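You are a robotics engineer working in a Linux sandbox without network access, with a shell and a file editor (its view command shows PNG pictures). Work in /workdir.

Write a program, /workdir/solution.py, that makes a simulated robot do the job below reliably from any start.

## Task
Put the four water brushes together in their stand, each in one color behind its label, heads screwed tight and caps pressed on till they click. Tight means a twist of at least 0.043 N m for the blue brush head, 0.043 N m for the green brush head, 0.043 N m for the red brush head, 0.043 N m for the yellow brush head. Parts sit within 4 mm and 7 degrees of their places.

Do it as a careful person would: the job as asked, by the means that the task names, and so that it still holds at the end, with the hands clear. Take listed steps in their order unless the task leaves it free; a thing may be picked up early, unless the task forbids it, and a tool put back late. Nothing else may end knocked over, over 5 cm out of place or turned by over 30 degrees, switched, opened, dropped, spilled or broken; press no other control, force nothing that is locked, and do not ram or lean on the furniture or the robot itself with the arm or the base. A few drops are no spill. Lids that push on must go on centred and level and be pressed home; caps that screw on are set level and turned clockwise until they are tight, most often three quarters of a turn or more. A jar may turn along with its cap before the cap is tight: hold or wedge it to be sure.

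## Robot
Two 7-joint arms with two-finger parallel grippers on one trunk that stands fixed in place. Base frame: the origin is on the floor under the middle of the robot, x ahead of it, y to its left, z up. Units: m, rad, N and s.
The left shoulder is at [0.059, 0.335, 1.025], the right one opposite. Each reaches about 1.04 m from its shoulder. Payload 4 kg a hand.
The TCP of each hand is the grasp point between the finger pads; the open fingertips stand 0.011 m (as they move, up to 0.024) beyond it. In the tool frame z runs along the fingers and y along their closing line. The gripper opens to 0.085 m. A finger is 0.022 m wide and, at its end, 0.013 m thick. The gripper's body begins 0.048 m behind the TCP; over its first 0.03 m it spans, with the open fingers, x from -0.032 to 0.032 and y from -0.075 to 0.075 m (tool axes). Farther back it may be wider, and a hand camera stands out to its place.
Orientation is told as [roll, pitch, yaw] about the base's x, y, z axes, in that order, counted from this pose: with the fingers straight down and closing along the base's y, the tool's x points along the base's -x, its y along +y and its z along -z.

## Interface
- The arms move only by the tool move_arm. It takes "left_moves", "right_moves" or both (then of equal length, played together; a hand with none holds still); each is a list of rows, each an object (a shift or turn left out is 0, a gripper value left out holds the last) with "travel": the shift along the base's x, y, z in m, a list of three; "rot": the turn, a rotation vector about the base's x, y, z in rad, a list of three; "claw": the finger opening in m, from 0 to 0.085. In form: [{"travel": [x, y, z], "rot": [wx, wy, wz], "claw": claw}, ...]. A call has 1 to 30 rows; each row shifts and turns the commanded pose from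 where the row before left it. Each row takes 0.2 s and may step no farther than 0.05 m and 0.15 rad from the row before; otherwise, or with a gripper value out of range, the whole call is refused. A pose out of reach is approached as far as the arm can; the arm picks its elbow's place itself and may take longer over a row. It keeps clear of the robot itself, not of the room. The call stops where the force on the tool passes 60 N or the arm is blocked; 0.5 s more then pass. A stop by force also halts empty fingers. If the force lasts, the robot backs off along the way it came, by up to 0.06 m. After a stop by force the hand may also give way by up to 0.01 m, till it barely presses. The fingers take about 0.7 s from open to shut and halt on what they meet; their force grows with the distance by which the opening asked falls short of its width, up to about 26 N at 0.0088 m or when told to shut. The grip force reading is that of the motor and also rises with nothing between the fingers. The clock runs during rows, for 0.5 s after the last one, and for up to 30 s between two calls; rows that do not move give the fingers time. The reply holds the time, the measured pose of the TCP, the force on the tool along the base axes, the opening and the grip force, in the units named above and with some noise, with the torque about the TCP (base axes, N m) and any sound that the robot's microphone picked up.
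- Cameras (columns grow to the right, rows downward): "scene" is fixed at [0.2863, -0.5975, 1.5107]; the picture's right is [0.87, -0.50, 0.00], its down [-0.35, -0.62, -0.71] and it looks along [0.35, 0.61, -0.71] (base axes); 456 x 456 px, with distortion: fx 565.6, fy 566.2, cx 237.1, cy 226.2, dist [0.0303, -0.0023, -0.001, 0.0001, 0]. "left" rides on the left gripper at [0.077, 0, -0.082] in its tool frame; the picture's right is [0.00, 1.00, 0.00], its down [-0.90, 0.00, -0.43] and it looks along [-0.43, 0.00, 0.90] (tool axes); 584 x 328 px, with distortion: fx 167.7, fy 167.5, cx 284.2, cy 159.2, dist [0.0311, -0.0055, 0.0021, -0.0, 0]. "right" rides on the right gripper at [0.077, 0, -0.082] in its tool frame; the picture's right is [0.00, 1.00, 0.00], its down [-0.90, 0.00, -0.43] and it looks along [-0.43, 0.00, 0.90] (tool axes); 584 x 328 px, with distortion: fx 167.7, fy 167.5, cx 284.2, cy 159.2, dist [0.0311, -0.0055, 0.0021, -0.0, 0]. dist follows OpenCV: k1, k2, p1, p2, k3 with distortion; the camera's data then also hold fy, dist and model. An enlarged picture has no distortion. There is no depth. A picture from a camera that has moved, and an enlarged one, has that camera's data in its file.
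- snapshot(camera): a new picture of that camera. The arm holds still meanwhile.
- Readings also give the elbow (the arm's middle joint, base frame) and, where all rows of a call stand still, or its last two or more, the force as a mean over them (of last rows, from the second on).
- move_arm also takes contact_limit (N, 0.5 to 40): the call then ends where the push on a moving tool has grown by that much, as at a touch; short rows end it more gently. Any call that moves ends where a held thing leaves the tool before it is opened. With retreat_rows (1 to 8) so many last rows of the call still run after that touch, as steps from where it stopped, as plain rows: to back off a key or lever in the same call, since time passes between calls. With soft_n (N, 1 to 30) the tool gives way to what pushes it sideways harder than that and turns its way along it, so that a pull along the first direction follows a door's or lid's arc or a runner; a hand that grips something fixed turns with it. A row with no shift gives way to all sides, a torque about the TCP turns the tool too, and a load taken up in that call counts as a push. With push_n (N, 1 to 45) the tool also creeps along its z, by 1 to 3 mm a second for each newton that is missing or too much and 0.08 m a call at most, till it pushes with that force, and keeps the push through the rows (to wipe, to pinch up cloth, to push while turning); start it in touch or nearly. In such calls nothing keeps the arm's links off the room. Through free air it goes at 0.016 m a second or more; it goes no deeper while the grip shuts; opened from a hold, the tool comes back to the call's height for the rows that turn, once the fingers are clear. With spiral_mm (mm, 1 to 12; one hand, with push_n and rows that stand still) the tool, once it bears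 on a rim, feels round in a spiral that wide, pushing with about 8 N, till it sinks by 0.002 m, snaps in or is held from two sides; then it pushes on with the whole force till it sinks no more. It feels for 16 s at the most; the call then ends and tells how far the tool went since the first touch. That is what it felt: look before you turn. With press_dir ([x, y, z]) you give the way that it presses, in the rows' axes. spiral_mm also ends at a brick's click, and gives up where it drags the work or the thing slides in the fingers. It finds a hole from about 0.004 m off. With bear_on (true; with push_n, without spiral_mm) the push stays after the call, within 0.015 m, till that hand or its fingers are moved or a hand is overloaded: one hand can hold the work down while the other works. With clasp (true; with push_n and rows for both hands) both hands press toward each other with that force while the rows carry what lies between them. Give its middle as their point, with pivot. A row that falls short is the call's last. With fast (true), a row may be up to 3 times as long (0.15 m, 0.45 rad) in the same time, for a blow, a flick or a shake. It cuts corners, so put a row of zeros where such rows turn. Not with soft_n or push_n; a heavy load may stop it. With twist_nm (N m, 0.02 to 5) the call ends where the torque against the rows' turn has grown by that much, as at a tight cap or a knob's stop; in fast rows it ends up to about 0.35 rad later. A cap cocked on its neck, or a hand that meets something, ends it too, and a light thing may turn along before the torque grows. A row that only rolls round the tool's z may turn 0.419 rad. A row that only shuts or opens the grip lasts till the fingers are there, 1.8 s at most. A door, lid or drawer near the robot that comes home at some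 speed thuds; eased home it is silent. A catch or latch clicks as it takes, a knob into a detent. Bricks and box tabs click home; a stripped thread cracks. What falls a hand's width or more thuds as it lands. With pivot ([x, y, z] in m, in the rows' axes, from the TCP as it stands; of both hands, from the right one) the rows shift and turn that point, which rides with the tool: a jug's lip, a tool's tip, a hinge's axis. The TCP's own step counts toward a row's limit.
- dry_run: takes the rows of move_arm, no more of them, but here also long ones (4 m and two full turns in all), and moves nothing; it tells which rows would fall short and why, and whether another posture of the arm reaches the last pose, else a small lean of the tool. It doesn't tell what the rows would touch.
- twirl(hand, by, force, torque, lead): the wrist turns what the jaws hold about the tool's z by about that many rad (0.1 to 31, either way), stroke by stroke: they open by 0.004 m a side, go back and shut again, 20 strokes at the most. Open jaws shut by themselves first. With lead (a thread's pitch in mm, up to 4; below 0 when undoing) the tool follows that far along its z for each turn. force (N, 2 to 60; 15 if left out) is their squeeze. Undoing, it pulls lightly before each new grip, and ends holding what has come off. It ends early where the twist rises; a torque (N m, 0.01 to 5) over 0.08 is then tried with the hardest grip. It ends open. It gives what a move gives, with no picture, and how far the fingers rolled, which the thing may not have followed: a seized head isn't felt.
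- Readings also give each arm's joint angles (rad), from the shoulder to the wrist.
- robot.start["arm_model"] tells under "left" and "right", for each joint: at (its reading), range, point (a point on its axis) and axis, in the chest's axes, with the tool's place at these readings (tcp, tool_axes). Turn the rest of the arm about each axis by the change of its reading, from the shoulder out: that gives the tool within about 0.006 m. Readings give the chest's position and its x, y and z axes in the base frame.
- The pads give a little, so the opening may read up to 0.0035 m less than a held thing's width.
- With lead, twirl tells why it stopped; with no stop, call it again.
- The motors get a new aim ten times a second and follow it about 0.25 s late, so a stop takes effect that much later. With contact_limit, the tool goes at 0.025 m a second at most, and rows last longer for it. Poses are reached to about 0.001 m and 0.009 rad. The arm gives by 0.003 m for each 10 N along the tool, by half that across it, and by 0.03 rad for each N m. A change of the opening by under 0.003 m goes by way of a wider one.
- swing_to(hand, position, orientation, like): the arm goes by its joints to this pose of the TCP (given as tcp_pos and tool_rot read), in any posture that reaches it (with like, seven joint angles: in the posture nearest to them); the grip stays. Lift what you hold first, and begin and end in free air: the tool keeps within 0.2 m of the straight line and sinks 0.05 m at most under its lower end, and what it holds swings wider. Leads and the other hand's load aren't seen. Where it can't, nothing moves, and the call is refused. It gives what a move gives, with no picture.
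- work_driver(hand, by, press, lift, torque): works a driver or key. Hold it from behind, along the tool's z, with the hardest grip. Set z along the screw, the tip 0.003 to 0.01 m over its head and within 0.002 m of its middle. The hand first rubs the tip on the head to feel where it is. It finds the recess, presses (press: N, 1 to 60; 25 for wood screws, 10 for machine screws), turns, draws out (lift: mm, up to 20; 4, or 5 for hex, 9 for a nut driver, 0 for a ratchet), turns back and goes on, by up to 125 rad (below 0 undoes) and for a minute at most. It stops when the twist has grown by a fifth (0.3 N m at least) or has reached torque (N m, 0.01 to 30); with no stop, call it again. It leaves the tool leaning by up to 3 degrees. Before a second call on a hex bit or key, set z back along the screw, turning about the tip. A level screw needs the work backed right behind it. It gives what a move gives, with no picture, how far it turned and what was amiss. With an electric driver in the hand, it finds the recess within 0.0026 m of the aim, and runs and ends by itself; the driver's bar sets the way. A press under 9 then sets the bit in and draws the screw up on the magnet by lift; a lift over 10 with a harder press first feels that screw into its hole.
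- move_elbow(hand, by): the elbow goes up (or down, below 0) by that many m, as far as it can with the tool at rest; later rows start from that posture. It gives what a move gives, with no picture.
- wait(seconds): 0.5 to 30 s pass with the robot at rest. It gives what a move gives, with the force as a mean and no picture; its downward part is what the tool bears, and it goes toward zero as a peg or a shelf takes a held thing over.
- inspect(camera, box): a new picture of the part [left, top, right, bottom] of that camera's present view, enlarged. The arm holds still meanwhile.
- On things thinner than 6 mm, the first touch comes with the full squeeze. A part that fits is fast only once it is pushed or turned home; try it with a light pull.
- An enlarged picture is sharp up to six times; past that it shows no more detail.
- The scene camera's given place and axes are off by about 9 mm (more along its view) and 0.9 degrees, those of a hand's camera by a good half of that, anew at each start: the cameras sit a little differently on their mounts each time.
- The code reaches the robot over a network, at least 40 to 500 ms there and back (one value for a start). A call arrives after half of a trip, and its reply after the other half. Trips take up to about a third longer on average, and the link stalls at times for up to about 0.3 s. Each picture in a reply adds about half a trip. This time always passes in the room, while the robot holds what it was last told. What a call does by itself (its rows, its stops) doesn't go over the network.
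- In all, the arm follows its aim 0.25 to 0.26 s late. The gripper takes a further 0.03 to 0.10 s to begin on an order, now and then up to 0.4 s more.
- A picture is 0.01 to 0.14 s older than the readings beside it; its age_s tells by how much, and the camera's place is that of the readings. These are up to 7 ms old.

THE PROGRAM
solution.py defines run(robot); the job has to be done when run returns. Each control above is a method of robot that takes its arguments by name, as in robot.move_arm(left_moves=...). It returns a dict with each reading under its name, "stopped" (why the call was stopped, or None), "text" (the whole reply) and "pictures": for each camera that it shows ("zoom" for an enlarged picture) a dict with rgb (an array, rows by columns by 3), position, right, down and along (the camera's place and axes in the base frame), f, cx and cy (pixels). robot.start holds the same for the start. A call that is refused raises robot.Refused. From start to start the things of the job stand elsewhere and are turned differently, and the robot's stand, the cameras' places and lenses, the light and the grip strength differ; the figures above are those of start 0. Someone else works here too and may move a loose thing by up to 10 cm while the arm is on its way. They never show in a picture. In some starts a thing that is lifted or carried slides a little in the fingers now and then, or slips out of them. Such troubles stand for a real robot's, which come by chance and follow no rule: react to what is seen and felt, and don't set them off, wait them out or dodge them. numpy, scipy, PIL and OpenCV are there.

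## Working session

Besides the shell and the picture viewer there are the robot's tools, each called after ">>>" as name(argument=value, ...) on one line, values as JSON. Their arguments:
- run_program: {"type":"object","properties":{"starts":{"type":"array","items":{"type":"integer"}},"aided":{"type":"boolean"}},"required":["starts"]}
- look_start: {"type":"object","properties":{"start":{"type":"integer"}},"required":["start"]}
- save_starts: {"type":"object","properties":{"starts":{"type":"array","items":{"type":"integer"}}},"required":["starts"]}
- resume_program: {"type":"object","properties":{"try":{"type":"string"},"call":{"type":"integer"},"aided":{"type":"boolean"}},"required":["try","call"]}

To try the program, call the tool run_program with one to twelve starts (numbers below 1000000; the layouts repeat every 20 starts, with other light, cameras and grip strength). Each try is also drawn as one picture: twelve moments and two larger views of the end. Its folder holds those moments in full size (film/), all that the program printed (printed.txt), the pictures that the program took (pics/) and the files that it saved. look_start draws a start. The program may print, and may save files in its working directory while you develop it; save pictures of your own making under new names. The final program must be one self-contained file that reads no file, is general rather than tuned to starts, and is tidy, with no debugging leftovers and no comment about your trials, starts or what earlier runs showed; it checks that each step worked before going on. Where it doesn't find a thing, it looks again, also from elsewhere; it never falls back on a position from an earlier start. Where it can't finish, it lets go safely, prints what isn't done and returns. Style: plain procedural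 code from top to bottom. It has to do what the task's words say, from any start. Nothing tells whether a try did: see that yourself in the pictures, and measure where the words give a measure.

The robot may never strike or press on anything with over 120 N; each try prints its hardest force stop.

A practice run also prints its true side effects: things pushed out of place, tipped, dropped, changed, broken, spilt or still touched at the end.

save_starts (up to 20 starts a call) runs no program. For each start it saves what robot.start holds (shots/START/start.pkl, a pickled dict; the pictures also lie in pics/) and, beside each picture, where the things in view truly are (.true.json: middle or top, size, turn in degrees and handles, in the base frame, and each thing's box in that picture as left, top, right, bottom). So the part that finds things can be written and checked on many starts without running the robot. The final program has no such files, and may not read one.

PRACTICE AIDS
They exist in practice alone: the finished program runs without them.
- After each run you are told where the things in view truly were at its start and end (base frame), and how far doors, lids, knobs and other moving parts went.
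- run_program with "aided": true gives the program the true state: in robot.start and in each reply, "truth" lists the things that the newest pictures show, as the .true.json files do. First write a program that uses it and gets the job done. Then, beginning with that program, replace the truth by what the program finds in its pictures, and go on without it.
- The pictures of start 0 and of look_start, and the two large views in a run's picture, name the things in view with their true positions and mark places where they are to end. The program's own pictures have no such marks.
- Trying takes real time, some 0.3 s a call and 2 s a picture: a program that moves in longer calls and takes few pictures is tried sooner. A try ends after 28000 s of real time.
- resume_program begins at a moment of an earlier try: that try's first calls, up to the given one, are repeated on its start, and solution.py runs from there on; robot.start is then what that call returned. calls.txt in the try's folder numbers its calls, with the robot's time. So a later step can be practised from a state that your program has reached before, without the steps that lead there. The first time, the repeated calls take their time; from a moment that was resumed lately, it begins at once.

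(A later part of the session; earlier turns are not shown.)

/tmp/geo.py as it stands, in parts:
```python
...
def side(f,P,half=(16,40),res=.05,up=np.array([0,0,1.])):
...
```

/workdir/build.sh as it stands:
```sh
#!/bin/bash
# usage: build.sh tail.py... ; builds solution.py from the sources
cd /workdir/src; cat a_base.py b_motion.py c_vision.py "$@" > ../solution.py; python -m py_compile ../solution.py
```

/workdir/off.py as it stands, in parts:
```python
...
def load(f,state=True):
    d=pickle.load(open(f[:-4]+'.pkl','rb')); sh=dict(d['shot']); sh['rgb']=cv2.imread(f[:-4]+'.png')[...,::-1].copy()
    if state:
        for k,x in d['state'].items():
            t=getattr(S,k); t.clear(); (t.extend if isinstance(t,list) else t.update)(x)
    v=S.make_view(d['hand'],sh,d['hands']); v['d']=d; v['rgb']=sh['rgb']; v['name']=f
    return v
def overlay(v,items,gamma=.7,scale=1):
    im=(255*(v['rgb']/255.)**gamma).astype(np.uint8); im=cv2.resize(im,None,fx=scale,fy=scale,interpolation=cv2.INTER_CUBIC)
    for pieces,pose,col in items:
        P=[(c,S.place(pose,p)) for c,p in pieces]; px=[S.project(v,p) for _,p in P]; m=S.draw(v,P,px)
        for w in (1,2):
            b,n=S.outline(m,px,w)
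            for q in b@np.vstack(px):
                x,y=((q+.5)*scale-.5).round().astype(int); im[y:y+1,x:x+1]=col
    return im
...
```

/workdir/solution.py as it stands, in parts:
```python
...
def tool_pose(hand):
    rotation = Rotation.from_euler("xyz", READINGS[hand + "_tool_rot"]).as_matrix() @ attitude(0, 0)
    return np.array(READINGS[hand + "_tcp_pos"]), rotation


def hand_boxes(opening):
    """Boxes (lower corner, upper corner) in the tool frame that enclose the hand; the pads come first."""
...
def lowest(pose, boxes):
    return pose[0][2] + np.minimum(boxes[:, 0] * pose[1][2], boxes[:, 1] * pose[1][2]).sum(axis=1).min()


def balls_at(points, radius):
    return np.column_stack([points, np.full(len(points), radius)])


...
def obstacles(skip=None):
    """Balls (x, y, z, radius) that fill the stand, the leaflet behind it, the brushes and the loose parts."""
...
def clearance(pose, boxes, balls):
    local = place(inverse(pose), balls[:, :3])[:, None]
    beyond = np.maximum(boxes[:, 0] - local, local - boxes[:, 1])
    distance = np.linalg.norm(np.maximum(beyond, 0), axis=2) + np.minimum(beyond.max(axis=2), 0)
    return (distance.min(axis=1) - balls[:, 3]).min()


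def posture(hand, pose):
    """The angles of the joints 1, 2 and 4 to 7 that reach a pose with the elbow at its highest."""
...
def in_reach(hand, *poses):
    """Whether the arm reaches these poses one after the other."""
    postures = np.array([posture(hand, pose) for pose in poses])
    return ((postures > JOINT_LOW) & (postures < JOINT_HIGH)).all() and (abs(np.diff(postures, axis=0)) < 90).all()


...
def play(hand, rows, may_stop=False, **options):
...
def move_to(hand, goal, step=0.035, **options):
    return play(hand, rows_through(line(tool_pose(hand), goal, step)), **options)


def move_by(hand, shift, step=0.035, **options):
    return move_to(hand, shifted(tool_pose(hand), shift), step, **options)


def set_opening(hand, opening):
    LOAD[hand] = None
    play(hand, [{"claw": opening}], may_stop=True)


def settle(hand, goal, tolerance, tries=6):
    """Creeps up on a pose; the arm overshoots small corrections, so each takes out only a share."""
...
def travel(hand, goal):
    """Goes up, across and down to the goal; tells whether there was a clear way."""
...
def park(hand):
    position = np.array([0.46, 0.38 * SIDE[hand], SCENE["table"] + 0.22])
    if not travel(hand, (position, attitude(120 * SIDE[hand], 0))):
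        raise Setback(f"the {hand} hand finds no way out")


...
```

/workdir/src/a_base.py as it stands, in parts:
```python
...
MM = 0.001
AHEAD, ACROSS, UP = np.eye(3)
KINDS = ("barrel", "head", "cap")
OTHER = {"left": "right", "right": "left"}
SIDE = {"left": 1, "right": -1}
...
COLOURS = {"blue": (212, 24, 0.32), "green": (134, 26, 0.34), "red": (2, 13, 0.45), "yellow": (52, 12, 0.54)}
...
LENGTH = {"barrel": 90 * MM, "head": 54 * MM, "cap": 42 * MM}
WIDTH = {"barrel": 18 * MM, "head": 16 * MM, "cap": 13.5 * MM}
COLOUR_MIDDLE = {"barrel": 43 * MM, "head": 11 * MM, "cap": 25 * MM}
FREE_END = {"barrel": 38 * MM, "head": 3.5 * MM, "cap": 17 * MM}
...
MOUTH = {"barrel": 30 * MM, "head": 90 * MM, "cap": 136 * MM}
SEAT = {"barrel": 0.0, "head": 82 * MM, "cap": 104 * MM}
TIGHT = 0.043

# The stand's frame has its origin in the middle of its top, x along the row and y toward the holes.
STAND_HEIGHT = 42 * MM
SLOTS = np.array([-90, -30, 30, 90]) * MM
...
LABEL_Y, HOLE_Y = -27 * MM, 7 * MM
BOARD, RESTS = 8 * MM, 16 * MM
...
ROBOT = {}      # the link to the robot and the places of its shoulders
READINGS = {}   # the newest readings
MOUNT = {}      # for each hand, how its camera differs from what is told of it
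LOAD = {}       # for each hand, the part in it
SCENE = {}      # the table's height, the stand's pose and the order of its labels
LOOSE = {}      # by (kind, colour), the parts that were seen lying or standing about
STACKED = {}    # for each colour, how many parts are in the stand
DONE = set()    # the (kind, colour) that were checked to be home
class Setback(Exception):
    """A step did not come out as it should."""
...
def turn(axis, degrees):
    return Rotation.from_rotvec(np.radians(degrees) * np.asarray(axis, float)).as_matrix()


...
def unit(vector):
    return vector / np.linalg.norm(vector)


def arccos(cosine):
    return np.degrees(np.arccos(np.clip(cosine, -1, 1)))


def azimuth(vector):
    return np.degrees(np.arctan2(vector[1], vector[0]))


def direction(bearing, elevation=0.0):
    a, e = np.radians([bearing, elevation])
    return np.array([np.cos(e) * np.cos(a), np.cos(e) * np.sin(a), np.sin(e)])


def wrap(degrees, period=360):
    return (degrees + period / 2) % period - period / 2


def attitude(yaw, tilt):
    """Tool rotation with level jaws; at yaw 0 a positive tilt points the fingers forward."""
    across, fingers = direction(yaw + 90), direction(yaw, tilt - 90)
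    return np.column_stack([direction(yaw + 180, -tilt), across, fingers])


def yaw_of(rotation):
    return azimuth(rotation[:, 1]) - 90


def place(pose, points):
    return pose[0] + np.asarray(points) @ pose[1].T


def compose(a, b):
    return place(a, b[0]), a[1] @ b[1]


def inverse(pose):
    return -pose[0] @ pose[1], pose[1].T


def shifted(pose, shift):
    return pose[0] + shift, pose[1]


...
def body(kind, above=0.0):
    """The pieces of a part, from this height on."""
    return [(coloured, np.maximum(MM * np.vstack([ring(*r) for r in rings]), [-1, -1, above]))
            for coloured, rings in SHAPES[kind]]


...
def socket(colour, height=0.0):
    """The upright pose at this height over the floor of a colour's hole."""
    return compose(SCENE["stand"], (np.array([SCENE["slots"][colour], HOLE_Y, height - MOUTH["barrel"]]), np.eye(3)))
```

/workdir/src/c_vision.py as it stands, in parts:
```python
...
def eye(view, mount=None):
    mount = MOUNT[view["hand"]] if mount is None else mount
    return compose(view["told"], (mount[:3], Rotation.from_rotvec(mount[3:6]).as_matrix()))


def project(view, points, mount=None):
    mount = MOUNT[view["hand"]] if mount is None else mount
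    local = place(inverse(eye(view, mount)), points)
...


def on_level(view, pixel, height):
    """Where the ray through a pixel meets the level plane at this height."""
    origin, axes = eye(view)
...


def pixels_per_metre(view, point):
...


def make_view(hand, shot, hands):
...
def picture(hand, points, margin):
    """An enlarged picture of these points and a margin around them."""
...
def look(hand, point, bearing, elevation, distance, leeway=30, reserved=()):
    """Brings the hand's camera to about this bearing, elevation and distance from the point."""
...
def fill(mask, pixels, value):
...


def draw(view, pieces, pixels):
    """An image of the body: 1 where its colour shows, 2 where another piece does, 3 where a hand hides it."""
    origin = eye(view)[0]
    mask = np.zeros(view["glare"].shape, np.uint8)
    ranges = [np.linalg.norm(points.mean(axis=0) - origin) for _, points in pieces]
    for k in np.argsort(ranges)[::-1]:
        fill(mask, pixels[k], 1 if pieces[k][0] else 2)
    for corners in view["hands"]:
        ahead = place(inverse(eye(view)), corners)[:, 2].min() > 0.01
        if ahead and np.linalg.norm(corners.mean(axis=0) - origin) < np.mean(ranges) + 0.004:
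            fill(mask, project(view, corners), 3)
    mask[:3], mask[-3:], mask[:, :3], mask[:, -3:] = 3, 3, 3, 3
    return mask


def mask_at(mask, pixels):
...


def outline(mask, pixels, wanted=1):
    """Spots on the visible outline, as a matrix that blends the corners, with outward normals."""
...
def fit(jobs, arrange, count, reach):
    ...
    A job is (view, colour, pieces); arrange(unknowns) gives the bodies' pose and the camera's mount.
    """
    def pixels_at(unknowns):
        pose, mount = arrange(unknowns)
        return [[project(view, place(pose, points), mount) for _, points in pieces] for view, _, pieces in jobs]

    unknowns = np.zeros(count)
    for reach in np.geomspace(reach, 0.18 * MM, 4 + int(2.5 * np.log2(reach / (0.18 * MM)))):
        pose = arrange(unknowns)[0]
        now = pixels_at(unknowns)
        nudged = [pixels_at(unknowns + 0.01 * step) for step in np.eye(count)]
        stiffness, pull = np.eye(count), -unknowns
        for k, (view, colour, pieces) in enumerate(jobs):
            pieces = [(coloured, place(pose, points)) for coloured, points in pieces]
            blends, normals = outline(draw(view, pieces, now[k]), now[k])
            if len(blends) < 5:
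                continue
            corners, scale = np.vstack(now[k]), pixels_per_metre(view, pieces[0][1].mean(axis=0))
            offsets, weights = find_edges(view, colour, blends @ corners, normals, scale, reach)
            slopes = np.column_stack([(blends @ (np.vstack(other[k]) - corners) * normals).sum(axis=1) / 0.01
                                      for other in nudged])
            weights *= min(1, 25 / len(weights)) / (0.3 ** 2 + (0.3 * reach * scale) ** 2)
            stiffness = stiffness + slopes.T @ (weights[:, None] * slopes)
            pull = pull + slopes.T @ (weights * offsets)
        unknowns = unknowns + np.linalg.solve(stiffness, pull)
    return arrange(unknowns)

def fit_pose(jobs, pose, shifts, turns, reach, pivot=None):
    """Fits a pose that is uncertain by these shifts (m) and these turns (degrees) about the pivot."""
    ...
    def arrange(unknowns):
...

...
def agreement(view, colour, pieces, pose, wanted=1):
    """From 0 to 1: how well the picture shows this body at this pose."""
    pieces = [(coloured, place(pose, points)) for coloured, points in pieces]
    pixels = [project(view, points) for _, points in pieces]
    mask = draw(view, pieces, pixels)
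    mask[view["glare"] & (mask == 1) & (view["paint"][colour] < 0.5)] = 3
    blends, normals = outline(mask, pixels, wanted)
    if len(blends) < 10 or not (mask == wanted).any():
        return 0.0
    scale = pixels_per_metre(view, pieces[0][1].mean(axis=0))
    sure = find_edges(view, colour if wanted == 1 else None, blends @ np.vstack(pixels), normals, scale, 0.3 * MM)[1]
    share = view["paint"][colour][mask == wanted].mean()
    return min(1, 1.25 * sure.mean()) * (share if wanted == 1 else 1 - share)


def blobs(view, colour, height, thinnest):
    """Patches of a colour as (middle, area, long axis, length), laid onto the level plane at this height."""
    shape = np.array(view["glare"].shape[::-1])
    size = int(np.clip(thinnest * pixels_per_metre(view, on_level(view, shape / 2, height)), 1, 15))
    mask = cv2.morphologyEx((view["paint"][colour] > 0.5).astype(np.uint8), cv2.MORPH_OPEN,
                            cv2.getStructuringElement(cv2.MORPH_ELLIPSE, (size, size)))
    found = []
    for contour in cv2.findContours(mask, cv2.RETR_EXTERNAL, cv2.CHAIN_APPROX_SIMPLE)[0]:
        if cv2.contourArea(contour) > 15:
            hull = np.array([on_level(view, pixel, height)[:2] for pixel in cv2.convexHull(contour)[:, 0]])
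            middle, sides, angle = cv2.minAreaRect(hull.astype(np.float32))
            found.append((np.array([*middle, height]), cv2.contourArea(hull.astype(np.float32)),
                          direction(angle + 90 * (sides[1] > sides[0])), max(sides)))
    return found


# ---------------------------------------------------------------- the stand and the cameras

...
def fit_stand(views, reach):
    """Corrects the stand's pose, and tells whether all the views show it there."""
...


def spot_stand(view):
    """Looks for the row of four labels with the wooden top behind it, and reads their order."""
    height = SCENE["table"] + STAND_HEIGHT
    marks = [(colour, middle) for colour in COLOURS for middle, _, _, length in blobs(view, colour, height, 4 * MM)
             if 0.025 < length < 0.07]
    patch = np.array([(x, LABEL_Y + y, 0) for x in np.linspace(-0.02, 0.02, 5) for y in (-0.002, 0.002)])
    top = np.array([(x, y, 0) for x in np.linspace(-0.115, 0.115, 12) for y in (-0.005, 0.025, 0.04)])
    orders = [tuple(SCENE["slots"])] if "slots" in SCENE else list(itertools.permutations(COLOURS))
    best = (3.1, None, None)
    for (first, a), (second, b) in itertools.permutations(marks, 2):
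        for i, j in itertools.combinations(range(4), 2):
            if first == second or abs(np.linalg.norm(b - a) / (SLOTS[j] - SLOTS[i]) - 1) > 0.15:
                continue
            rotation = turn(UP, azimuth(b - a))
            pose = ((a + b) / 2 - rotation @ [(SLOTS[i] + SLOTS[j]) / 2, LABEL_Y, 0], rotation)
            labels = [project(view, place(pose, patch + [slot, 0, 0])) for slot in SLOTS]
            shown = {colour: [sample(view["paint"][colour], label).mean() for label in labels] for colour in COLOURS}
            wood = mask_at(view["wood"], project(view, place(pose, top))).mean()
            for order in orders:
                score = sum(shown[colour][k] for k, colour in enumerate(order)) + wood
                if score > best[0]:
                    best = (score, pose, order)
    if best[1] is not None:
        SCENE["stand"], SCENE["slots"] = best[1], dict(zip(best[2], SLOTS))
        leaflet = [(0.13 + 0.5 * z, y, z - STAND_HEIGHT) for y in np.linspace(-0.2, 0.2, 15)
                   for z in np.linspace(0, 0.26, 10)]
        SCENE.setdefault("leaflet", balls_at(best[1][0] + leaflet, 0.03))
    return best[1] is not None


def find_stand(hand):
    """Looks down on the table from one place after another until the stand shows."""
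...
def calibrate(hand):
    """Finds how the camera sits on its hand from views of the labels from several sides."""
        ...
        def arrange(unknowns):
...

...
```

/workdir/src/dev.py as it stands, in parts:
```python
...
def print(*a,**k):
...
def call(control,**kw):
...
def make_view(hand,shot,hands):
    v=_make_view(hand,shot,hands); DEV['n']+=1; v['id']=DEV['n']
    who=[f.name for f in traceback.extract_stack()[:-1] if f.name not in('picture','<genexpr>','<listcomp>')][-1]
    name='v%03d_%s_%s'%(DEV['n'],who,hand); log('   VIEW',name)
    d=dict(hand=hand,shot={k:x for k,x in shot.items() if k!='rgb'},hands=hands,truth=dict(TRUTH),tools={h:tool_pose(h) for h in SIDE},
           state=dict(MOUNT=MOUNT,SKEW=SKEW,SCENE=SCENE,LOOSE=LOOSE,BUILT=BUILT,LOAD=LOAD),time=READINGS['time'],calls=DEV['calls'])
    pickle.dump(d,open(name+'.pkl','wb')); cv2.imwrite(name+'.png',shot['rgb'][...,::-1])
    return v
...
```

```bash
cd /workdir && python - <<'E'
s=open('/workdir/src/c_vision.py').read()
a=s.index('def blobs'); b=s.index('# ---------------------------------------------------------------- the stand and the cameras')
s=s[:a]+'''def blobs(view, colour, height, thinnest):
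    """Whole patches of a colour as (middle, length, bearing, image), laid onto the level plane at this height."""
    shape = np.array(view["glare"].shape[::-1])
    size = int(np.clip(thinnest * pixels_per_metre(view, on_level(view, shape / 2, height)), 1, 15))
    mask = cv2.morphologyEx((view["paint"][colour] > 0.5).astype(np.uint8), cv2.MORPH_OPEN,
                            cv2.getStructuringElement(cv2.MORPH_ELLIPSE, (size, size)))
    found = []
    for contour in cv2.findContours(mask, cv2.RETR_EXTERNAL, cv2.CHAIN_APPROX_SIMPLE)[0]:
        if cv2.contourArea(contour) > 15 and (contour > 1).all() and (contour < shape - 2).all():
            hull = np.array([on_level(view, pixel, height)[:2] for pixel in cv2.convexHull(contour)[:, 0]])
            middle, sides, angle = cv2.minAreaRect(hull.astype(np.float32))
            image = cv2.drawContours(np.zeros_like(mask), [contour], 0, 1, -1) > 0
            found.append((np.array([*middle, height]), max(sides), angle + 90 * (sides[1] > sides[0]), image))
    return found


'''+s[b:]
s=s.replace("for middle, _, _, length in blobs(view, colour, height, 4 * MM)","for middle, length, _, _ in blobs(view, colour, height, 4 * MM)")
s=s.replace('''    pieces = [(coloured, place(pose, points)) for coloured, points in pieces]
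    pixels = [project(view, points) for _, points in pieces]
    mask = draw(view, pieces, pixels)
    mask[view["glare"]''','''    pixels = [project(view, place(pose, points)) for _, points in pieces]
    mask = draw(view, pieces, pose)
    mask[view["glare"]''')
s=s.replace('''    scale = pixels_per_metre(view, pieces[0][1].mean(axis=0))
    sure =''','''    scale = pixels_per_metre(view, place(pose, pieces[0][1].mean(axis=0)))
    sure =''')
s=s.replace('''def draw(view, pieces, pixels):
    """An image of the body: 1 where its colour shows, 2 where another piece does, 3 where a hand hides it."""
    origin = eye(view)[0]
    mask = np.zeros(view["glare"].shape, np.uint8)
    ranges = [np.linalg.norm(points.mean(axis=0) - origin) for _, points in pieces]
    for k in np.argsort(ranges)[::-1]:
        fill(mask, pixels[k], 1 if pieces[k][0] else 2)
''','''def draw(view, pieces, pose, mount=None):
    """An image of the body: 1 where its colour shows, 2 where another piece does, 3 where a hand hides it."""
    origin = eye(view)[0]
    mask = np.zeros(view["glare"].shape, np.uint8)
    ranges = [np.linalg.norm(place(pose, points.mean(axis=0)) - origin) for _, points in pieces]
    for k in np.argsort(ranges)[::-1]:
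        fill(mask, project(view, place(pose, pieces[k][1]), mount), 1 if pieces[k][0] else 2)
''')
s=s.replace('''        pose = arrange(unknowns)[0]
        now =''','''        pose, mount = arrange(unknowns)
        now =''')
s=s.replace('''            pieces = [(coloured, place(pose, points)) for coloured, points in pieces]
            blends, normals = outline(draw(view, pieces, now[k]), now[k])
''','''            blends, normals = outline(draw(view, pieces, pose, mount), now[k])
''')
s=s.replace('''pixels_per_metre(view, pieces[0][1].mean(axis=0))
            offsets''','''pixels_per_metre(view, place(pose, pieces[0][1].mean(axis=0)))
            offsets''')
open('/workdir/src/c_vision.py','w').write(s)
s=open('/workdir/off.py').read()
s=s.replace("m=S.draw(v,P,px)","m=S.draw(v,pieces,pose)")
s=s.replace("t=getattr(S,k); t.clear()","t=getattr(S,k,{}); t.clear()")
s=s.replace("    v=S.make_view(d['hand'],sh,d['hands'])","    for h,(p,R) in d['tools'].items(): S.READINGS[h+'_tcp_pos']=p; S.READINGS[h+'_tool_rot']=Rot.from_matrix(R@S.attitude(0,0).T).as_euler('xyz')\n    v=S.make_view(d['hand'],sh,d['hands'])")
open('/workdir/off.py','w').write(s)
s=open('/workdir/src/dev.py').read()
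s=s.replace("state=dict(MOUNT=MOUNT,SKEW=SKEW,SCENE=SCENE,LOOSE=LOOSE,BUILT=BUILT,LOAD=LOAD)","state=dict(MOUNT=MOUNT,SCENE=SCENE,LOOSE=LOOSE,STACKED=STACKED,LOAD=LOAD,DONE=DONE)")
open('/workdir/src/dev.py','w').write(s)
E
cat > src/d_task.py <<'E'


# ---------------------------------------------------------------- finding the parts

def side_bearing(hand):
    return 180 - 48 * SIDE[hand]


def hand_near(point):
    return "left" if point[1] > SCENE["stand"][0][1] else "right"


def middle_of(part):
    return place(part["pose"], COLOUR_MIDDLE[part["kind"]] * UP)


def fit_part(view, kind, colour, pose):
    """Fits a standing or lying part, and sets it onto the table, a board or the stand if it is about that high."""
    pieces = body(kind)
    middle = place(pose, COLOUR_MIDDLE[kind] * UP)
    ray, spin = unit(middle - eye(view)[0]), 10 * UP * (pose[1][2, 2] < 0.5)
    pose = fit_pose([(view, colour, pieces)], pose, [3 * MM * AHEAD, 3 * MM * ACROSS, 15 * MM * ray], spin,
                    4 * MM, middle)
    foot = place(pose, pieces[0][1])[:, 2].min() - SCENE["table"]
    level = min((0, BOARD, RESTS if kind == "barrel" else 0, STAND_HEIGHT), key=lambda height: abs(height - foot))
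    if abs(level - foot) < 4 * MM:
        pose = shifted(pose, ray * (level - foot) / ray[2])
        pose = fit_pose([(view, colour, pieces)], pose, [MM * AHEAD, MM * ACROSS], spin / 4, MM)
        foot = BOARD if level == RESTS else level
    score = agreement(view, colour, pieces, pose)
    rank = score + 0.2 * (agreement(view, colour, pieces, pose, 2) if kind == "head" else score)
    return {"kind": kind, "colour": colour, "pose": pose, "floor": SCENE["table"] + foot, "score": score, "rank": rank}


def explain_patch(view, colour, middle, bearing, image):
    """The part, standing or lying, that explains a patch of colour best."""
    painted = view["paint"][colour] > 0.5
    rotations = [np.eye(3)] + [turn(UP, bearing + 90 + extra) @ turn(AHEAD, 90) for extra in range(0, 360, 30)]
    guesses = [(kind, (middle - COLOUR_MIDDLE[kind] * rotation[:, 2], rotation))
               for kind in KINDS[STACKED[colour]:] for rotation in rotations]

    def overlap(guess):
        covered = draw(view, body(guess[0]), guess[1]) == 1
        return (covered & painted).sum() / (covered | image).sum()

    likely = sorted(guesses, key=overlap)[-5:]
    return max((fit_part(view, kind, colour, pose) for kind, pose in likely), key=lambda part: part["rank"])


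def spot_parts(view):
    """Notes the loose parts that a picture shows."""
    found = []
    for colour in COLOURS:
        for middle, length, bearing, image in blobs(view, colour, SCENE["table"] + 0.022, 5 * MM):
            taken = place(SCENE["stand"], [(SCENE["slots"][colour], y, 0.001) for y in (LABEL_Y, HOLE_Y)])
            if STACKED[colour] < 3 and 0.014 < length < 0.13 and not mask_at(image, project(view, taken)).any():
                found.append(explain_patch(view, colour, middle, bearing, image))
    for part in sorted(found, key=lambda part: part["rank"]):
        if part["score"] > 0.55:
            LOOSE[part["kind"], part["colour"]] = part


def make_room(hand, point):
    if np.linalg.norm((tool_pose(OTHER[hand])[0] - point)[:2]) < 0.22:
        park(OTHER[hand])


def survey(hand, point, bearing=180):
    """Looks over the table around a point."""
    point = np.array([*point[:2], SCENE["table"] + BOARD])
    make_room(hand, point)
    look(hand, point, bearing, 58, 0.3)
    spot_parts(picture(hand, [point + 0.17 * direction(around) for around in range(0, 360, 45)], 0.0))


def find_part(name, attempt):
    """Looks closely at a loose part, and searches the table where it is not in its place."""
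    stand = SCENE["stand"][0]
    elsewhere = [stand + (x, y, 0) for x, y in ((0, -0.3), (0, 0.3), (-0.06, 0), (0, -0.5), (0, 0.5))]
    for search in range(len(elsewhere) + 2):
        places = [SCENE["last seen"].get(name, stand)] + elsewhere
        if search:
            survey(hand_near(places[search - 1]), places[search - 1], 180 + 40 * wrap(attempt, 3))
        if name in LOOSE:
            point = SCENE["last seen"][name] = middle_of(LOOSE[name])
            hand = hand_near(point) if attempt % 4 < 3 else OTHER[hand_near(point)]
            make_room(hand, point)
            look(hand, point, 180 + 50 * wrap(attempt, 3), 50, 0.17)
            view = picture(hand, [point], LENGTH[name[0]] / 2 + 0.02)
            del LOOSE[name]
            spot_parts(view)
            if name in LOOSE:
                return hand, view
    raise Setback("it is not to be seen")


# ---------------------------------------------------------------- choosing a grip and picking up

def holding(kind, yaw, tilt):
    """The tool's pose in the frame of a part that it holds with the lower end free."""
    rotation = attitude(yaw, tilt)
    tool = (-0.015 * rotation[:, 2], rotation)
    return shifted(tool, (FREE_END[kind] - lowest(tool, hand_boxes(WIDTH[kind])[:2])) * UP)


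def tool_for(point, grip, yaw):
    """The tool's pose in which the part in it is upright with its bottom at the point."""
    rotation = turn(UP, yaw - yaw_of(grip[1].T)) @ grip[1].T
    return point - rotation @ grip[0], rotation


def yaws_at_stand(hand, kind, colour, grip):
    """The longest clockwise run of yaws in which the hand can put a part into its place."""
    boxes, balls = hand_boxes(WIDTH[kind] + GAP), obstacles(colour)
    row = azimuth(SCENE["stand"][1][:, 0])
    runs = [[]]
    for yaw in row + np.arange(450, -270, -180 if kind == "barrel" else -10):
        before, home, over = (tool_for(socket(colour, SEAT[kind] + height)[0], grip, angle)
                              for angle, height in ((yaw + 10 * (kind != "barrel"), 0), (yaw, 0), (yaw, WITHDRAWAL)))
        if (in_reach(hand, before, home, over) and lowest(home, boxes) > SCENE["table"] + 0.012
                and clearance(home, boxes, balls) > 3 * MM):
            runs[-1].append(yaw)
        if not runs[-1] or runs[-1][-1] != yaw or kind == "barrel":
            runs.append([])
    run = max(runs, key=len)
    spare = max(0, len(run) - 20 if kind == "head" else len(run) - 1)
    return run[spare // 2:len(run) - (spare + 1) // 2]


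def placing_cost(hand, kind, colour, tilt):
    """How awkward it is to put a part into its place with this tilt of the tool."""
    grip = inverse(holding(kind, 90, tilt))
    yaws = yaws_at_stand(hand, kind, colour, grip)
    if not yaws:
        return np.inf
    pitch = posture(hand, tool_for(socket(colour, SEAT[kind])[0], grip, yaws[0]))[4]
    short_stroke = 20 / len(yaws) if kind == "head" and abs(tilt) < 40 else 6 * (kind == "head")
    return max(0, 25 - pitch) / 15 + min(short_stroke, 6) + abs(tilt) / 25


def peg_risk(view, part, tool):
    """From 0 to 1: how much it looks as if a peg stood where the fingers go."""
    if part["kind"] == "barrel" or lowest(tool, hand_boxes(0.03)) > part["floor"] + 0.016:
        return 0.0
    tips = place(tool, 0.02 * UP)
    ground = (np.array([*tips[:2], part["floor"]]), turn(UP, yaw_of(tool[1])))
    spots = [[(x, side * y, z) for z in (0.004, 0.007, 0.01)]
             for x in np.linspace(-0.013, 0.013, 11) for y in np.linspace(0.008, 0.03, 9) for side in (-1, 1)]
    suspect = np.where(draw(view, body(part["kind"]), part["pose"]) % 3 > 0, 0.2, view["wood"])
    return mask_at(suspect, project(view, place(ground, spots)).reshape(-1, 2)).reshape(-1, 3).min(axis=1).max()


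def choose_grip(hand, part, view):
    """The best tool pose to pick up a part, with the part's pose in the tool."""
    kind, colour, standing = part["kind"], part["colour"], part["pose"][1][2, 2] > 0.5
    boxes, balls = hand_boxes(WIDTH[kind] + GAP), obstacles((kind, colour))
    now = posture(hand, tool_pose(hand))
    best = (np.inf, None, None)
    for tilt in sorted(TILTS, key=abs):
        placing = None
        for yaw in range(0, 360, 10) if standing and kind != "barrel" else (90, 270):
            square = compose(part["pose"], holding(kind, yaw, tilt))
            square = shifted(square, max(0, part["floor"] + 1.5 * MM - lowest(square, hand_boxes(WIDTH[kind])[:2])) * UP)
            if square[1][2, 2] > -0.65 or lowest(square, boxes) < part["floor"]:
                continue
            placing = placing_cost(hand, kind, colour, tilt) if placing is None else placing
            for skew in (0,) if standing else (0, 20, -20):
                pads = place(square, 0.015 * UP)
                tool = (pads + turn(UP, skew) @ (square[0] - pads), turn(UP, skew) @ square[1])
                if placing > best[0] or not in_reach(hand, tool, shifted(tool, WITHDRAWAL * UP)):
                    continue
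                room, joints = clearance(tool, boxes, balls), posture(hand, tool)
                failures = sum(np.linalg.norm(tool[0] - old[0]) < 0.02 and abs(tool[1][:, 1] @ old[1][:, 1]) > 0.9
                               for old in SCENE["failed grips"])
                cost = (placing + max(0, 0.008 - room) / 0.002 + 5 * peg_risk(view, part, tool) + abs(skew) / 8
                        + max(0, 25 - joints[4]) / 15 + abs(joints - now).max() / 300 + 2 * failures)
                if room > -0.004 and cost < best[0]:
                    best = (cost, tool, compose(inverse(square), part["pose"]))
    if best[1] is None:
        raise Setback(f"the {hand} hand finds no grip on it")
    return best[1:]


def close_on(hand, part, tool):
    """Comes down around a part from above and shuts the fingers on it."""
    if not move_to(hand, shifted(tool, MM * UP), 0.01, may_stop=True, contact_limit=4)["stopped"]:
        settle(hand, tool, 0.7 * MM)
        set_opening(hand, 0.0)
        if -4 * MM < READINGS[hand + "_width"] - WIDTH[part["kind"]] < 2 * MM:
            LOAD[hand] = part
            return
    SCENE["failed grips"].append(tool)
    let_go(hand, part["kind"])
    raise Setback("the fingers did not get hold of it")


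def let_go(hand, kind):
    set_opening(hand, WIDTH[kind] + GAP)
    move_by(hand, WITHDRAWAL * UP, 0.02)


def hover_over(hand, kind, tool):
    set_opening(hand, WIDTH[kind] + GAP)
    if not travel(hand, shifted(tool, WITHDRAWAL * UP)):
        raise Setback(f"the {hand} hand finds no way to it")


def fetch(name, attempt):
    """Finds a loose part and lifts it; tells with which hand."""
    hand, view = find_part(name, attempt)
    part = LOOSE[name]
    tool, grip = choose_grip(hand, part, view)
    hover_over(hand, part["kind"], tool)
    view = picture(hand, [middle_of(part)], LENGTH[part["kind"]] / 2 + 0.01)
    if view["paint"][part["colour"]][draw(view, body(part["kind"]), part["pose"]) == 1].sum() < 0:
        raise Setback("it has been moved")
    close_on(hand, dict(part, grip=grip, taken=tool), tool)
    del LOOSE[name]
    move_by(hand, 0.03 * UP, 0.01)
    return hand


def give_back(hand):
    """Sets the part in a hand down where it was taken from."""
    part = LOAD[hand]
    tool = compose(part["pose"], inverse(part["grip"]))
    if not travel(hand, shifted(tool, 0.03 * UP)):
        raise Setback(f"the {hand} hand finds no way back")
    move_to(hand, tool, 0.005, may_stop=True, contact_limit=3)
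    let_go(hand, part["kind"])
    LOOSE[part["kind"], part["colour"]] = part


# ---------------------------------------------------------------- watching the stand

def locate(views, kind, colour):
    """The pose of a part in the stand, and how well the views show it."""
    pieces = body(kind, 36 * MM * (kind == "barrel"))
    jobs = [(view, colour, pieces) for view in views]
    poses = [fit_pose(jobs, socket(colour, SEAT[kind] + height), np.diag([0.7, 0.7, 3]) * MM, np.eye(3)[:2], 3 * MM,
                      socket(colour)[0]) for height in (0, 7 * MM, 14 * MM)]
    return max(((pose, min(agreement(view, colour, pieces, pose) for view in views)) for pose in poses),
               key=lambda fitted: fitted[1])


def take_stock(view, colour):
    """Counts the parts in a colour's hole; those that are missing or stand too high are not done."""
    STACKED[colour] = home = 0
    for count, kind in reversed(list(enumerate(KINDS, 1))):
        pose, score = locate([view], kind, colour)
        if score > 0.45:
            STACKED[colour] = count
            home = count - (pose[0][2] > socket(colour, SEAT[kind] + 1.8 * MM)[0][2])
            break
    DONE.difference_update((kind, colour) for kind in KINDS[home:])


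def stack_picture(hand, colour, top):
    """A picture of a colour's hole up to this height, with the labels near it."""
    labels = [(slot, LABEL_Y, 0) for slot in SLOTS if abs(slot - SCENE["slots"][colour]) < 0.07]
    return picture(hand, np.vstack([place(SCENE["stand"], labels), socket(colour, top)[0]]), 0.016)


def check_stack(hand, colour, aside=0):
    """Looks at a colour's hole from the side and takes stock; finds the stand anew if it is not in its place."""
    for _ in range(3):
        top = SEAT[KINDS[min(STACKED[colour], 2)]] + LENGTH[KINDS[min(STACKED[colour], 2)]]
        look(hand, socket(colour, top / 2 + 0.015)[0], side_bearing(hand) + aside, 30, 0.2, 20)
        view = stack_picture(hand, colour, top)
        if fit_stand([view], 6 * MM):
            take_stock(view, colour)
            return view
        find_stand(hand)
    raise Setback("the labels are not to be made out")


def watch(hand, kind, colour, grip, yaws):
    """Brings the other hand's camera to where it sees a part between this hand's fingers."""
    mouth, watcher = socket(colour, MOUTH[kind] + HOVER)[0], OTHER[hand]
    bearing = side_bearing(watcher) + np.clip(wrap(yaws[0] + 45 - side_bearing(watcher), 90), -25, 25)
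    reserved = [tool_for(socket(colour, height)[0], grip, yaw) for yaw in yaws[::3] + yaws[-1:]
                for height in (SEAT[kind], SEAT[kind] + WITHDRAWAL)]
    look(watcher, mouth, bearing, 16, 0.19, 15, reserved)


# ---------------------------------------------------------------- putting a part in its place

def measure_grip(hand, view):
    """Finds how the part lies between the pads, where it may have slid."""
    part, tool = LOAD[hand], tool_pose(hand)
    pieces = body(part["kind"])
    pose = fit_pose([(view, part["colour"], pieces)], compose(tool, part["grip"]), (tool[1] * [3, 0.2, 3]).T * MM,
                    6 * tool[1][:, 1], 5 * MM, place(tool, 0.015 * UP))
    if agreement(view, part["colour"], pieces, pose) < 0.35:
        raise Setback("it is not to be made out between the fingers")
    part["grip"] = compose(inverse(tool), pose)


def aim(hand, first_view):
    """Brings the part in the hand just over its place; gives that point and the yaws to work in."""
    part = LOAD[hand]
    kind, colour = part["kind"], part["colour"]
    for _ in range(3):
        yaws = yaws_at_stand(hand, kind, colour, part["grip"])
        if not yaws:
            give_back(hand)
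            raise Setback("it lies badly in the fingers")
        watch(hand, kind, colour, part["grip"], yaws)
        if not travel(hand, tool_for(socket(colour, MOUTH[kind] + HOVER)[0], part["grip"], yaws[0])):
            raise Setback(f"the {hand} hand finds no way to the stand")
        views = [first_view, stack_picture(OTHER[hand], colour, MOUTH[kind] + HOVER + 0.025)]
        if not fit_stand(views, 2 * MM):
            raise Setback("the stand has shifted")
        expected = place(tool_pose(hand), part["grip"][0])
        measure_grip(hand, views[1])
        if np.linalg.norm(place(tool_pose(hand), part["grip"][0]) - expected) < 3 * MM:
            break
    mouth = socket(colour, MOUTH[kind])[0]
    if kind != "barrel":
        below = KINDS[KINDS.index(kind) - 1]
        pose, score = locate(views, below, colour)
        if score < 0.4:
            raise Setback(f"the {below} is not to be made out")
        mouth = place(pose, (MOUTH[kind] - SEAT[below]) * UP)
    move_to(hand, tool_for(mouth + 3 * MM * UP, part["grip"], yaws[0]), 0.01, may_stop=True, contact_limit=4)
    settle(hand, tool_for(mouth + 2 * MM * UP, part["grip"], yaws[0]), 0.4 * MM, 8)
    return mouth, yaws


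def held_bottom(hand):
    return place(tool_pose(hand), LOAD[hand]["grip"][0])


def press(hand, force, rows, **options):
    return play(hand, [{}] * rows, may_stop=True, push_n=force, press_dir=[0, 0, -1], **options)


def enter(hand, mouth):
    """Lowers the part in the hand until it is caught in its place, or else lifts it again."""
    kind = LOAD[hand]["kind"]
    if kind == "head":
        press(hand, 4, 5)
    else:
        move_by(hand, (SEAT[kind] - MOUTH[kind] + 4 * MM) * UP, 0.004, may_stop=True, contact_limit=4)
    if mouth[2] - held_bottom(hand)[2] < CAUGHT[kind]:
        press(hand, 8, 2, spiral_mm=3)
    if mouth[2] - held_bottom(hand)[2] < CAUGHT[kind]:
        move_by(hand, (mouth[2] + HOVER - held_bottom(hand)[2]) * UP, 0.01)
        raise Setback("it did not go into its place")


def take_hold(hand, kind, colour, first_view):
    """Grips a part that is in its place but not yet home; gives the yaws to work in."""
    tilt = min(TILTS, key=lambda tilt: placing_cost(hand, kind, colour, tilt))
    grip = inverse(holding(kind, 90, tilt))
    yaws = yaws_at_stand(hand, kind, colour, grip)
    if not yaws:
        raise Setback(f"the {hand} hand does not reach it")
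    watch(hand, kind, colour, grip, yaws)
    views = [first_view, stack_picture(OTHER[hand], colour, SEAT[kind] + LENGTH[kind])]
    fit_stand(views, 2 * MM)
    pose = locate(views, kind, colour)[0]
    tool = tool_for(pose[0], grip, yaws[0])
    hover_over(hand, kind, tool)
    close_on(hand, {"kind": kind, "colour": colour, "grip": grip}, tool)
    return yaws


def swivel(hand, centre, degrees, step, **options):
    """Turns the tool about the vertical through a point; tells whether that was stopped."""
    count = int(abs(degrees) / step) + 1
    rows = [{"rot": [0, 0, np.radians(degrees) / count]}] * count
    return play(hand, rows, may_stop=True, pivot=(centre - tool_pose(hand)[0]).tolist(), **options)["stopped"]


def twist(hand, centre, count):
    """The mean torque on the tool about the vertical through a point."""
    replies = [call("wait", seconds=0.5) for _ in range(count)]
    arm = tool_pose(hand)[0] - centre
    return np.mean([reply[hand + "_wrist_torque"][2] + np.cross(arm, reply[hand + "_mean force"])[2]
                    for reply in replies])


def snug(hand):
    """Turns the head on in small steps; gives the torque that it then holds."""
    centre = held_bottom(hand)
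    for _ in range(8):
        swivel(hand, centre, -3, 3)
        if twist(hand, centre, 2) > 2.3 * TIGHT and (torque := twist(hand, centre, 5)) > 2.1 * TIGHT:
            return torque
    return twist(hand, centre, 6)


def screw(hand, yaws):
    """Turns the head clockwise, stroke by stroke, until it is tight."""
    part, stroke = LOAD[hand], yaws[0] - yaws[-1]
    centre, tilt = held_bottom(hand), arccos(-tool_pose(hand)[1][2, 2])
    start = tool_for(centre, part["grip"], yaws[0])
    if stroke < 30 or tilt > 45:
        raise Setback("it needs another grip to be turned")
    for _ in range(int(2000 / stroke) + 1):
        stopped = swivel(hand, held_bottom(hand), -stroke, 8.4, twist_nm=2 * TIGHT, push_n=2.5, press_dir=[0, 0, -1])
        torque = snug(hand) if stopped else 0
        set_opening(hand, WIDTH["head"] + GAP)
        if stopped and torque - twist(hand, centre, 6) > 1.6 * TIGHT:
            return
        back = (yaws[0] - yaw_of(tool_pose(hand)[1]) + 90) % 360 - 90
        swivel(hand, centre, back, 22, fast=True)
        settle(hand, start, 0.8 * MM)
        set_opening(hand, 0.0)
        LOAD[hand] = part
    raise Setback("it does not get tight")


def press_home(hand):
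    """Presses a barrel to the floor of its hole, or a cap on until it clicks."""
    part = LOAD[hand]
    for force in (5,) if part["kind"] == "barrel" else (7, 12, 18):
        if any(sound in press(hand, force, 7)["text"] for sound in ("snap", "click")):
            return
    if held_bottom(hand)[2] > socket(part["colour"], SEAT[part["kind"]] + 1.5 * MM)[0][2]:
        raise Setback("it does not go home")


def mount(kind, colour, attempt):
    """Puts a part into its place, fastens it, and looks whether it is home."""
    name, level = (kind, colour), KINDS.index(kind)
    known = middle_of(LOOSE[name]) if name in LOOSE else SCENE["last seen"].get(name, SCENE["stand"][0])
    hand = next((side for side in SIDE if LOAD[side]), hand_near(known))
    view = check_stack(hand, colour, 15 * wrap(attempt, 3))
    if STACKED[colour] < level:
        raise Setback("the part under it is missing")
    if STACKED[colour] == level:
        if LOAD[hand] is None and fetch(name, attempt) != hand:
            hand = OTHER[hand]
            view = check_stack(hand, colour)
        mouth, yaws = aim(hand, view)
        enter(hand, mouth)
        STACKED[colour] += 1
    else:
        yaws = take_hold(hand, kind, colour, view)
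    try:
        if kind == "head":
            screw(hand, yaws)
        else:
            press_home(hand)
    finally:
        let_go(hand, kind)
    DONE.add(name)
    view = stack_picture(OTHER[hand], colour, SEAT[kind] + LENGTH[kind])
    if fit_stand([view], 6 * MM):
        take_stock(view, colour)
    if name not in DONE:
        raise Setback("it does not look home")


# ---------------------------------------------------------------- the whole job

def begin(robot):
    ROBOT["link"] = robot
    READINGS.update(robot.start)
    SCENE.update({"table": 0.76, "last seen": {}, "failed grips": []})
    STACKED.update(dict.fromkeys(COLOURS, 0))
    for hand in SIDE:
        shoulder = robot.start["arm_model"][hand]["point"][1]
        ROBOT[hand + " shoulder"] = robot.start["chest position"] + shoulder @ np.array(robot.start["chest axes"])
        MOUNT[hand], LOAD[hand] = np.zeros(7), None


def get_bearings():
    """Finds the stand, calibrates both cameras on its labels and looks over the parts on either side."""
    park("right")
    find_stand("left")
    for hand in SIDE:
        calibrate(hand)
        survey(hand, SCENE["stand"][0] + 0.3 * SIDE[hand] * ACROSS)


def complete(kind, colour):
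    """Tries to get one part home, and leaves the hands empty."""
    below = [(lower, colour) for lower in KINDS[:KINDS.index(kind)]]
    for attempt in range(8):
        if (kind, colour) not in DONE and DONE.issuperset(below):
            try:
                mount(kind, colour, attempt)
            except Setback as setback:
                print(f"{colour} {kind}: {setback}")
    for hand in SIDE:
        if LOAD[hand] is not None:
            give_back(hand)


def run(robot):
    begin(robot)
    get_bearings()
    order = sorted(COLOURS, key=lambda colour: -socket(colour)[0][1])
    for kind, colour in itertools.product(KINDS, order):
        complete(kind, colour)
    for hand in SIDE:
        park(hand)
    missing = [f"{colour} {kind}" for kind in KINDS for colour in COLOURS if (kind, colour) not in DONE]
    print("Not done: " + ", ".join(missing) if missing else "All four brushes are together.")
E
python - <<'E'
s=open('/workdir/src/a_base.py').read()
s=s.replace('''TIGHT = 0.043
''','''CAUGHT = {"barrel": 6 * MM, "head": 1.3 * MM, "cap": 20 * MM}
TIGHT = 0.043

# How much wider than a part the fingers open, how high over its place a part is looked at, how far
# the open hand rises to get clear of a part, and the tilts of the tool against a part's axis.
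GAP, HOVER, WITHDRAWAL = 15 * MM, 14 * MM, 55 * MM
TILTS = [0] + [sign * tilt for tilt in (8, 15, 22, 30, 38, 47, 55, 65, 75, 90, 105) for sign in (1, -1)]
''')
open('/workdir/src/a_base.py','w').write(s)
E
./build.sh d_task.py; wc -l solution.py
cat > plan_test.py <<'E'
import sys,json,glob,time; sys.path.insert(0,'/workdir')
import solution as S, numpy as np
np.set_printoptions(precision=3,suppress=True,linewidth=200)
S.ROBOT['left shoulder']=np.array([.0609,.3353,1.025]); S.ROBOT['right shoulder']=np.array([.0583,-.3351,1.025])
S.peg_risk=lambda *a:0
def setup(s):
    T={}
    for f in glob.glob(f'/workdir/shots/{s}/pics/*.true.json'):
        for t in json.load(open(f))['things']: T[t['name']]=t
    st=T['water brush stand']; c=np.array([*st['centre'][:2],.802])
    S.SCENE.update({'table':.76,'stand':(c,S.turn(S.UP,st['yaw'])),'slots':dict(zip(S.COLOURS,S.SLOTS)),'failed grips':[]})
    leaflet = [(0.13 + 0.5 * z, y, z - .042) for y in np.linspace(-0.2, 0.2, 15) for z in np.linspace(0, 0.26, 10)]
    S.SCENE['leaflet']=S.balls_at(c+leaflet,.03); S.STACKED.update(dict.fromkeys(S.COLOURS,0)); S.LOOSE.clear()
    for k in S.KINDS:
        for col in S.COLOURS:
            t=T.get(f'{col} brush {k}')
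            if not t: continue
            if k=='barrel': R=S.turn(S.UP,0)@S.turn(S.AHEAD,90); p=np.array([*t['centre'][:2],.7825])-.045*R[:,2]
            else: R=np.eye(3); p=np.array([*t['centre'][:2],.768])
            S.LOOSE[k,col]=dict(kind=k,colour=col,pose=(p,R),floor=.768)
    for h in S.SIDE:
        S.READINGS[h+'_tcp_pos']=[.46,.38*S.SIDE[h],.98]; S.READINGS[h+'_tool_rot']=[0,0,2.1*S.SIDE[h]]; S.READINGS[h+'_width']=.03; S.LOAD[h]=None
if __name__=='__main__':
  for s in map(int,sys.argv[1:]):
    setup(s); out=[]; t0=time.time()
    order=sorted(S.COLOURS,key=lambda c:-S.socket(c)[0][1])
    for k in S.KINDS:
        for col in order:
            h='left' if k=='barrel' else 'right'
            if (k,col) in S.LOOSE:
                try:
                    tool,grip=S.choose_grip(h,S.LOOSE[k,col],None); y=S.yaws_at_stand(h,k,col,grip)
                    t=S.tool_for(S.socket(col,S.SEAT[k])[0],grip,y[0]); tl=np.degrees(np.arctan2(-t[1][2,0],-t[1][2,2]))
                    out.append('%s%.0f/%d'%(k[0],tl,len(y)) +('(j6 %.0f)'%S.posture(h,t)[4] if S.posture(h,t)[4]<25 else ''))
                except S.Setback as e: out.append(k[0]+'FAIL')
                del S.LOOSE[k,col]
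            else: out.append('-')
            S.STACKED[col]+=1
    print(s,' '.join(out),'%.0fs'%(time.time()-t0))
E
(python plan_test.py $(seq 0 9) > /tmp/p1 &  python plan_test.py $(seq 10 19) > /tmp/p2; wait); cat /tmp/p1 /tmp/p2
```

```text
1231 solution.py
0 b-47/1 b-47/1 b47/1 b47/1 h-15/14 h-15/10 h-0/11 h-0/11 c-8/1 c-8/1 c-8/1 c-0/1 8s
1 b47/1 b-47/1 b-47/1 b-47/1 h-0/20 h-0/11 h-15/17 h-15/17 c-8/1 c-0/1 c-0/1 c-0/1 9s
2 b47/1 b47/1 b55/1 b-47/1 h-8/18 h-0/11 h-15/17 h-15/17 c-8/1 c-0/1 c-0/1 c-0/1 9s
3 b47/1 b-47/1 b-47/1 b-47/1 h-0/20 h-0/11 h-15/17 h-0/11 c-0/1 c-0/1 c-0/1 c-0/1 10s
4 b47/1 b47/1 b55/1 b-47/1 h-0/20 h-0/11 h-15/17 h-15/17 c-0/1 c-0/1 c-0/1 c-0/1 10s
5 b47/1 b47/1 b-55/1 b-47/1 h-22/11 h-22/9 h-15/8 h-15/8 c-15/1 c-15/1 c-8/1 c-8/1 8s
6 b47/1 b-47/1 b-47/1 b-47/1 h-0/20 h-15/17 h-15/17 h-0/11 c-0/1 c-0/1 c-0/1 c-0/1 10s
7 b47/1 b-47/1 b-47/1 b-47/1 h-0/20 h-15/17 h-15/17 h-15/17 c-0/1 c-0/1 c-0/1 c-0/1 12s
8 b47/1 b-47/1 b-65/1 b-47/1 h-22/10 h-22/11 h-15/11 h-0/11 c-15/1 c-15/1 c-8/1 c-0/1 11s
9 b47/1 b47/1 b-47/1 b-47/1 h-0/20 h-0/11 h-15/17 h-0/11 c-0/1 c-0/1 c-0/1 c-0/1 11s
10 b47/1 b-47/1 b-47/1 b-47/1 h-0/20 h-0/11 h-15/17 h-15/17 c-8/1 c-0/1 c-0/1 c-0/1 9s
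11 b55/1 b-47/1(j6 19) b-55/1 b-47/1(j6 23) h-22/8 h-22/11 h-15/12 h-0/11 c-22/1 c-15/1 c-8/1 c-0/1 8s
12 b47/1 b-47/1 b55/1 b-47/1 h-0/20 h-15/17 h-15/17 h-15/17 c-0/1 c-0/1 c-0/1 c-0/1 10s
13 b47/1 b-47/1 b-47/1 b-47/1 h-0/20 h-0/11 h-15/17 h-15/17 c-0/1 c-0/1 c-0/1 c-0/1 10s
14 b47/1 b47/1 b55/1 b-47/1 h-0/20 h-0/11 h-15/17 h-15/17 c-0/1 c-0/1 c-0/1 c-0/1 10s
15 b47/1 b-47/1 b-47/1 b-47/1 h-15/10 h-15/10 h-0/11 h-0/11 c-15/1 c-8/1 c-8/1 c-0/1 9s
16 b47/1 b-47/1 b-47/1 b-47/1 h-0/20 h-0/11 h-15/17 h-0/11 c-0/1 c-0/1 c-0/1 c-0/1 10s
17 b47/1 b47/1 b-47/1 b-47/1 h-15/11 h-22/11 h-0/11 h-0/11 c-15/1 c-8/1 c-8/1 c-0/1 8s
18 b-47/1 b-65/1 b47/1 b47/1 h-0/20 h-0/11 h-0/11 h-0/11 c-0/1 c-0/1 c-0/1 c-0/1 12s
19 b47/1 b-47/1 b-47/1 b-47/1 h-0/20 h-15/17 h-0/11 h-0/11 c-0/1 c-0/1 c-0/1 c-0/1 11s
```

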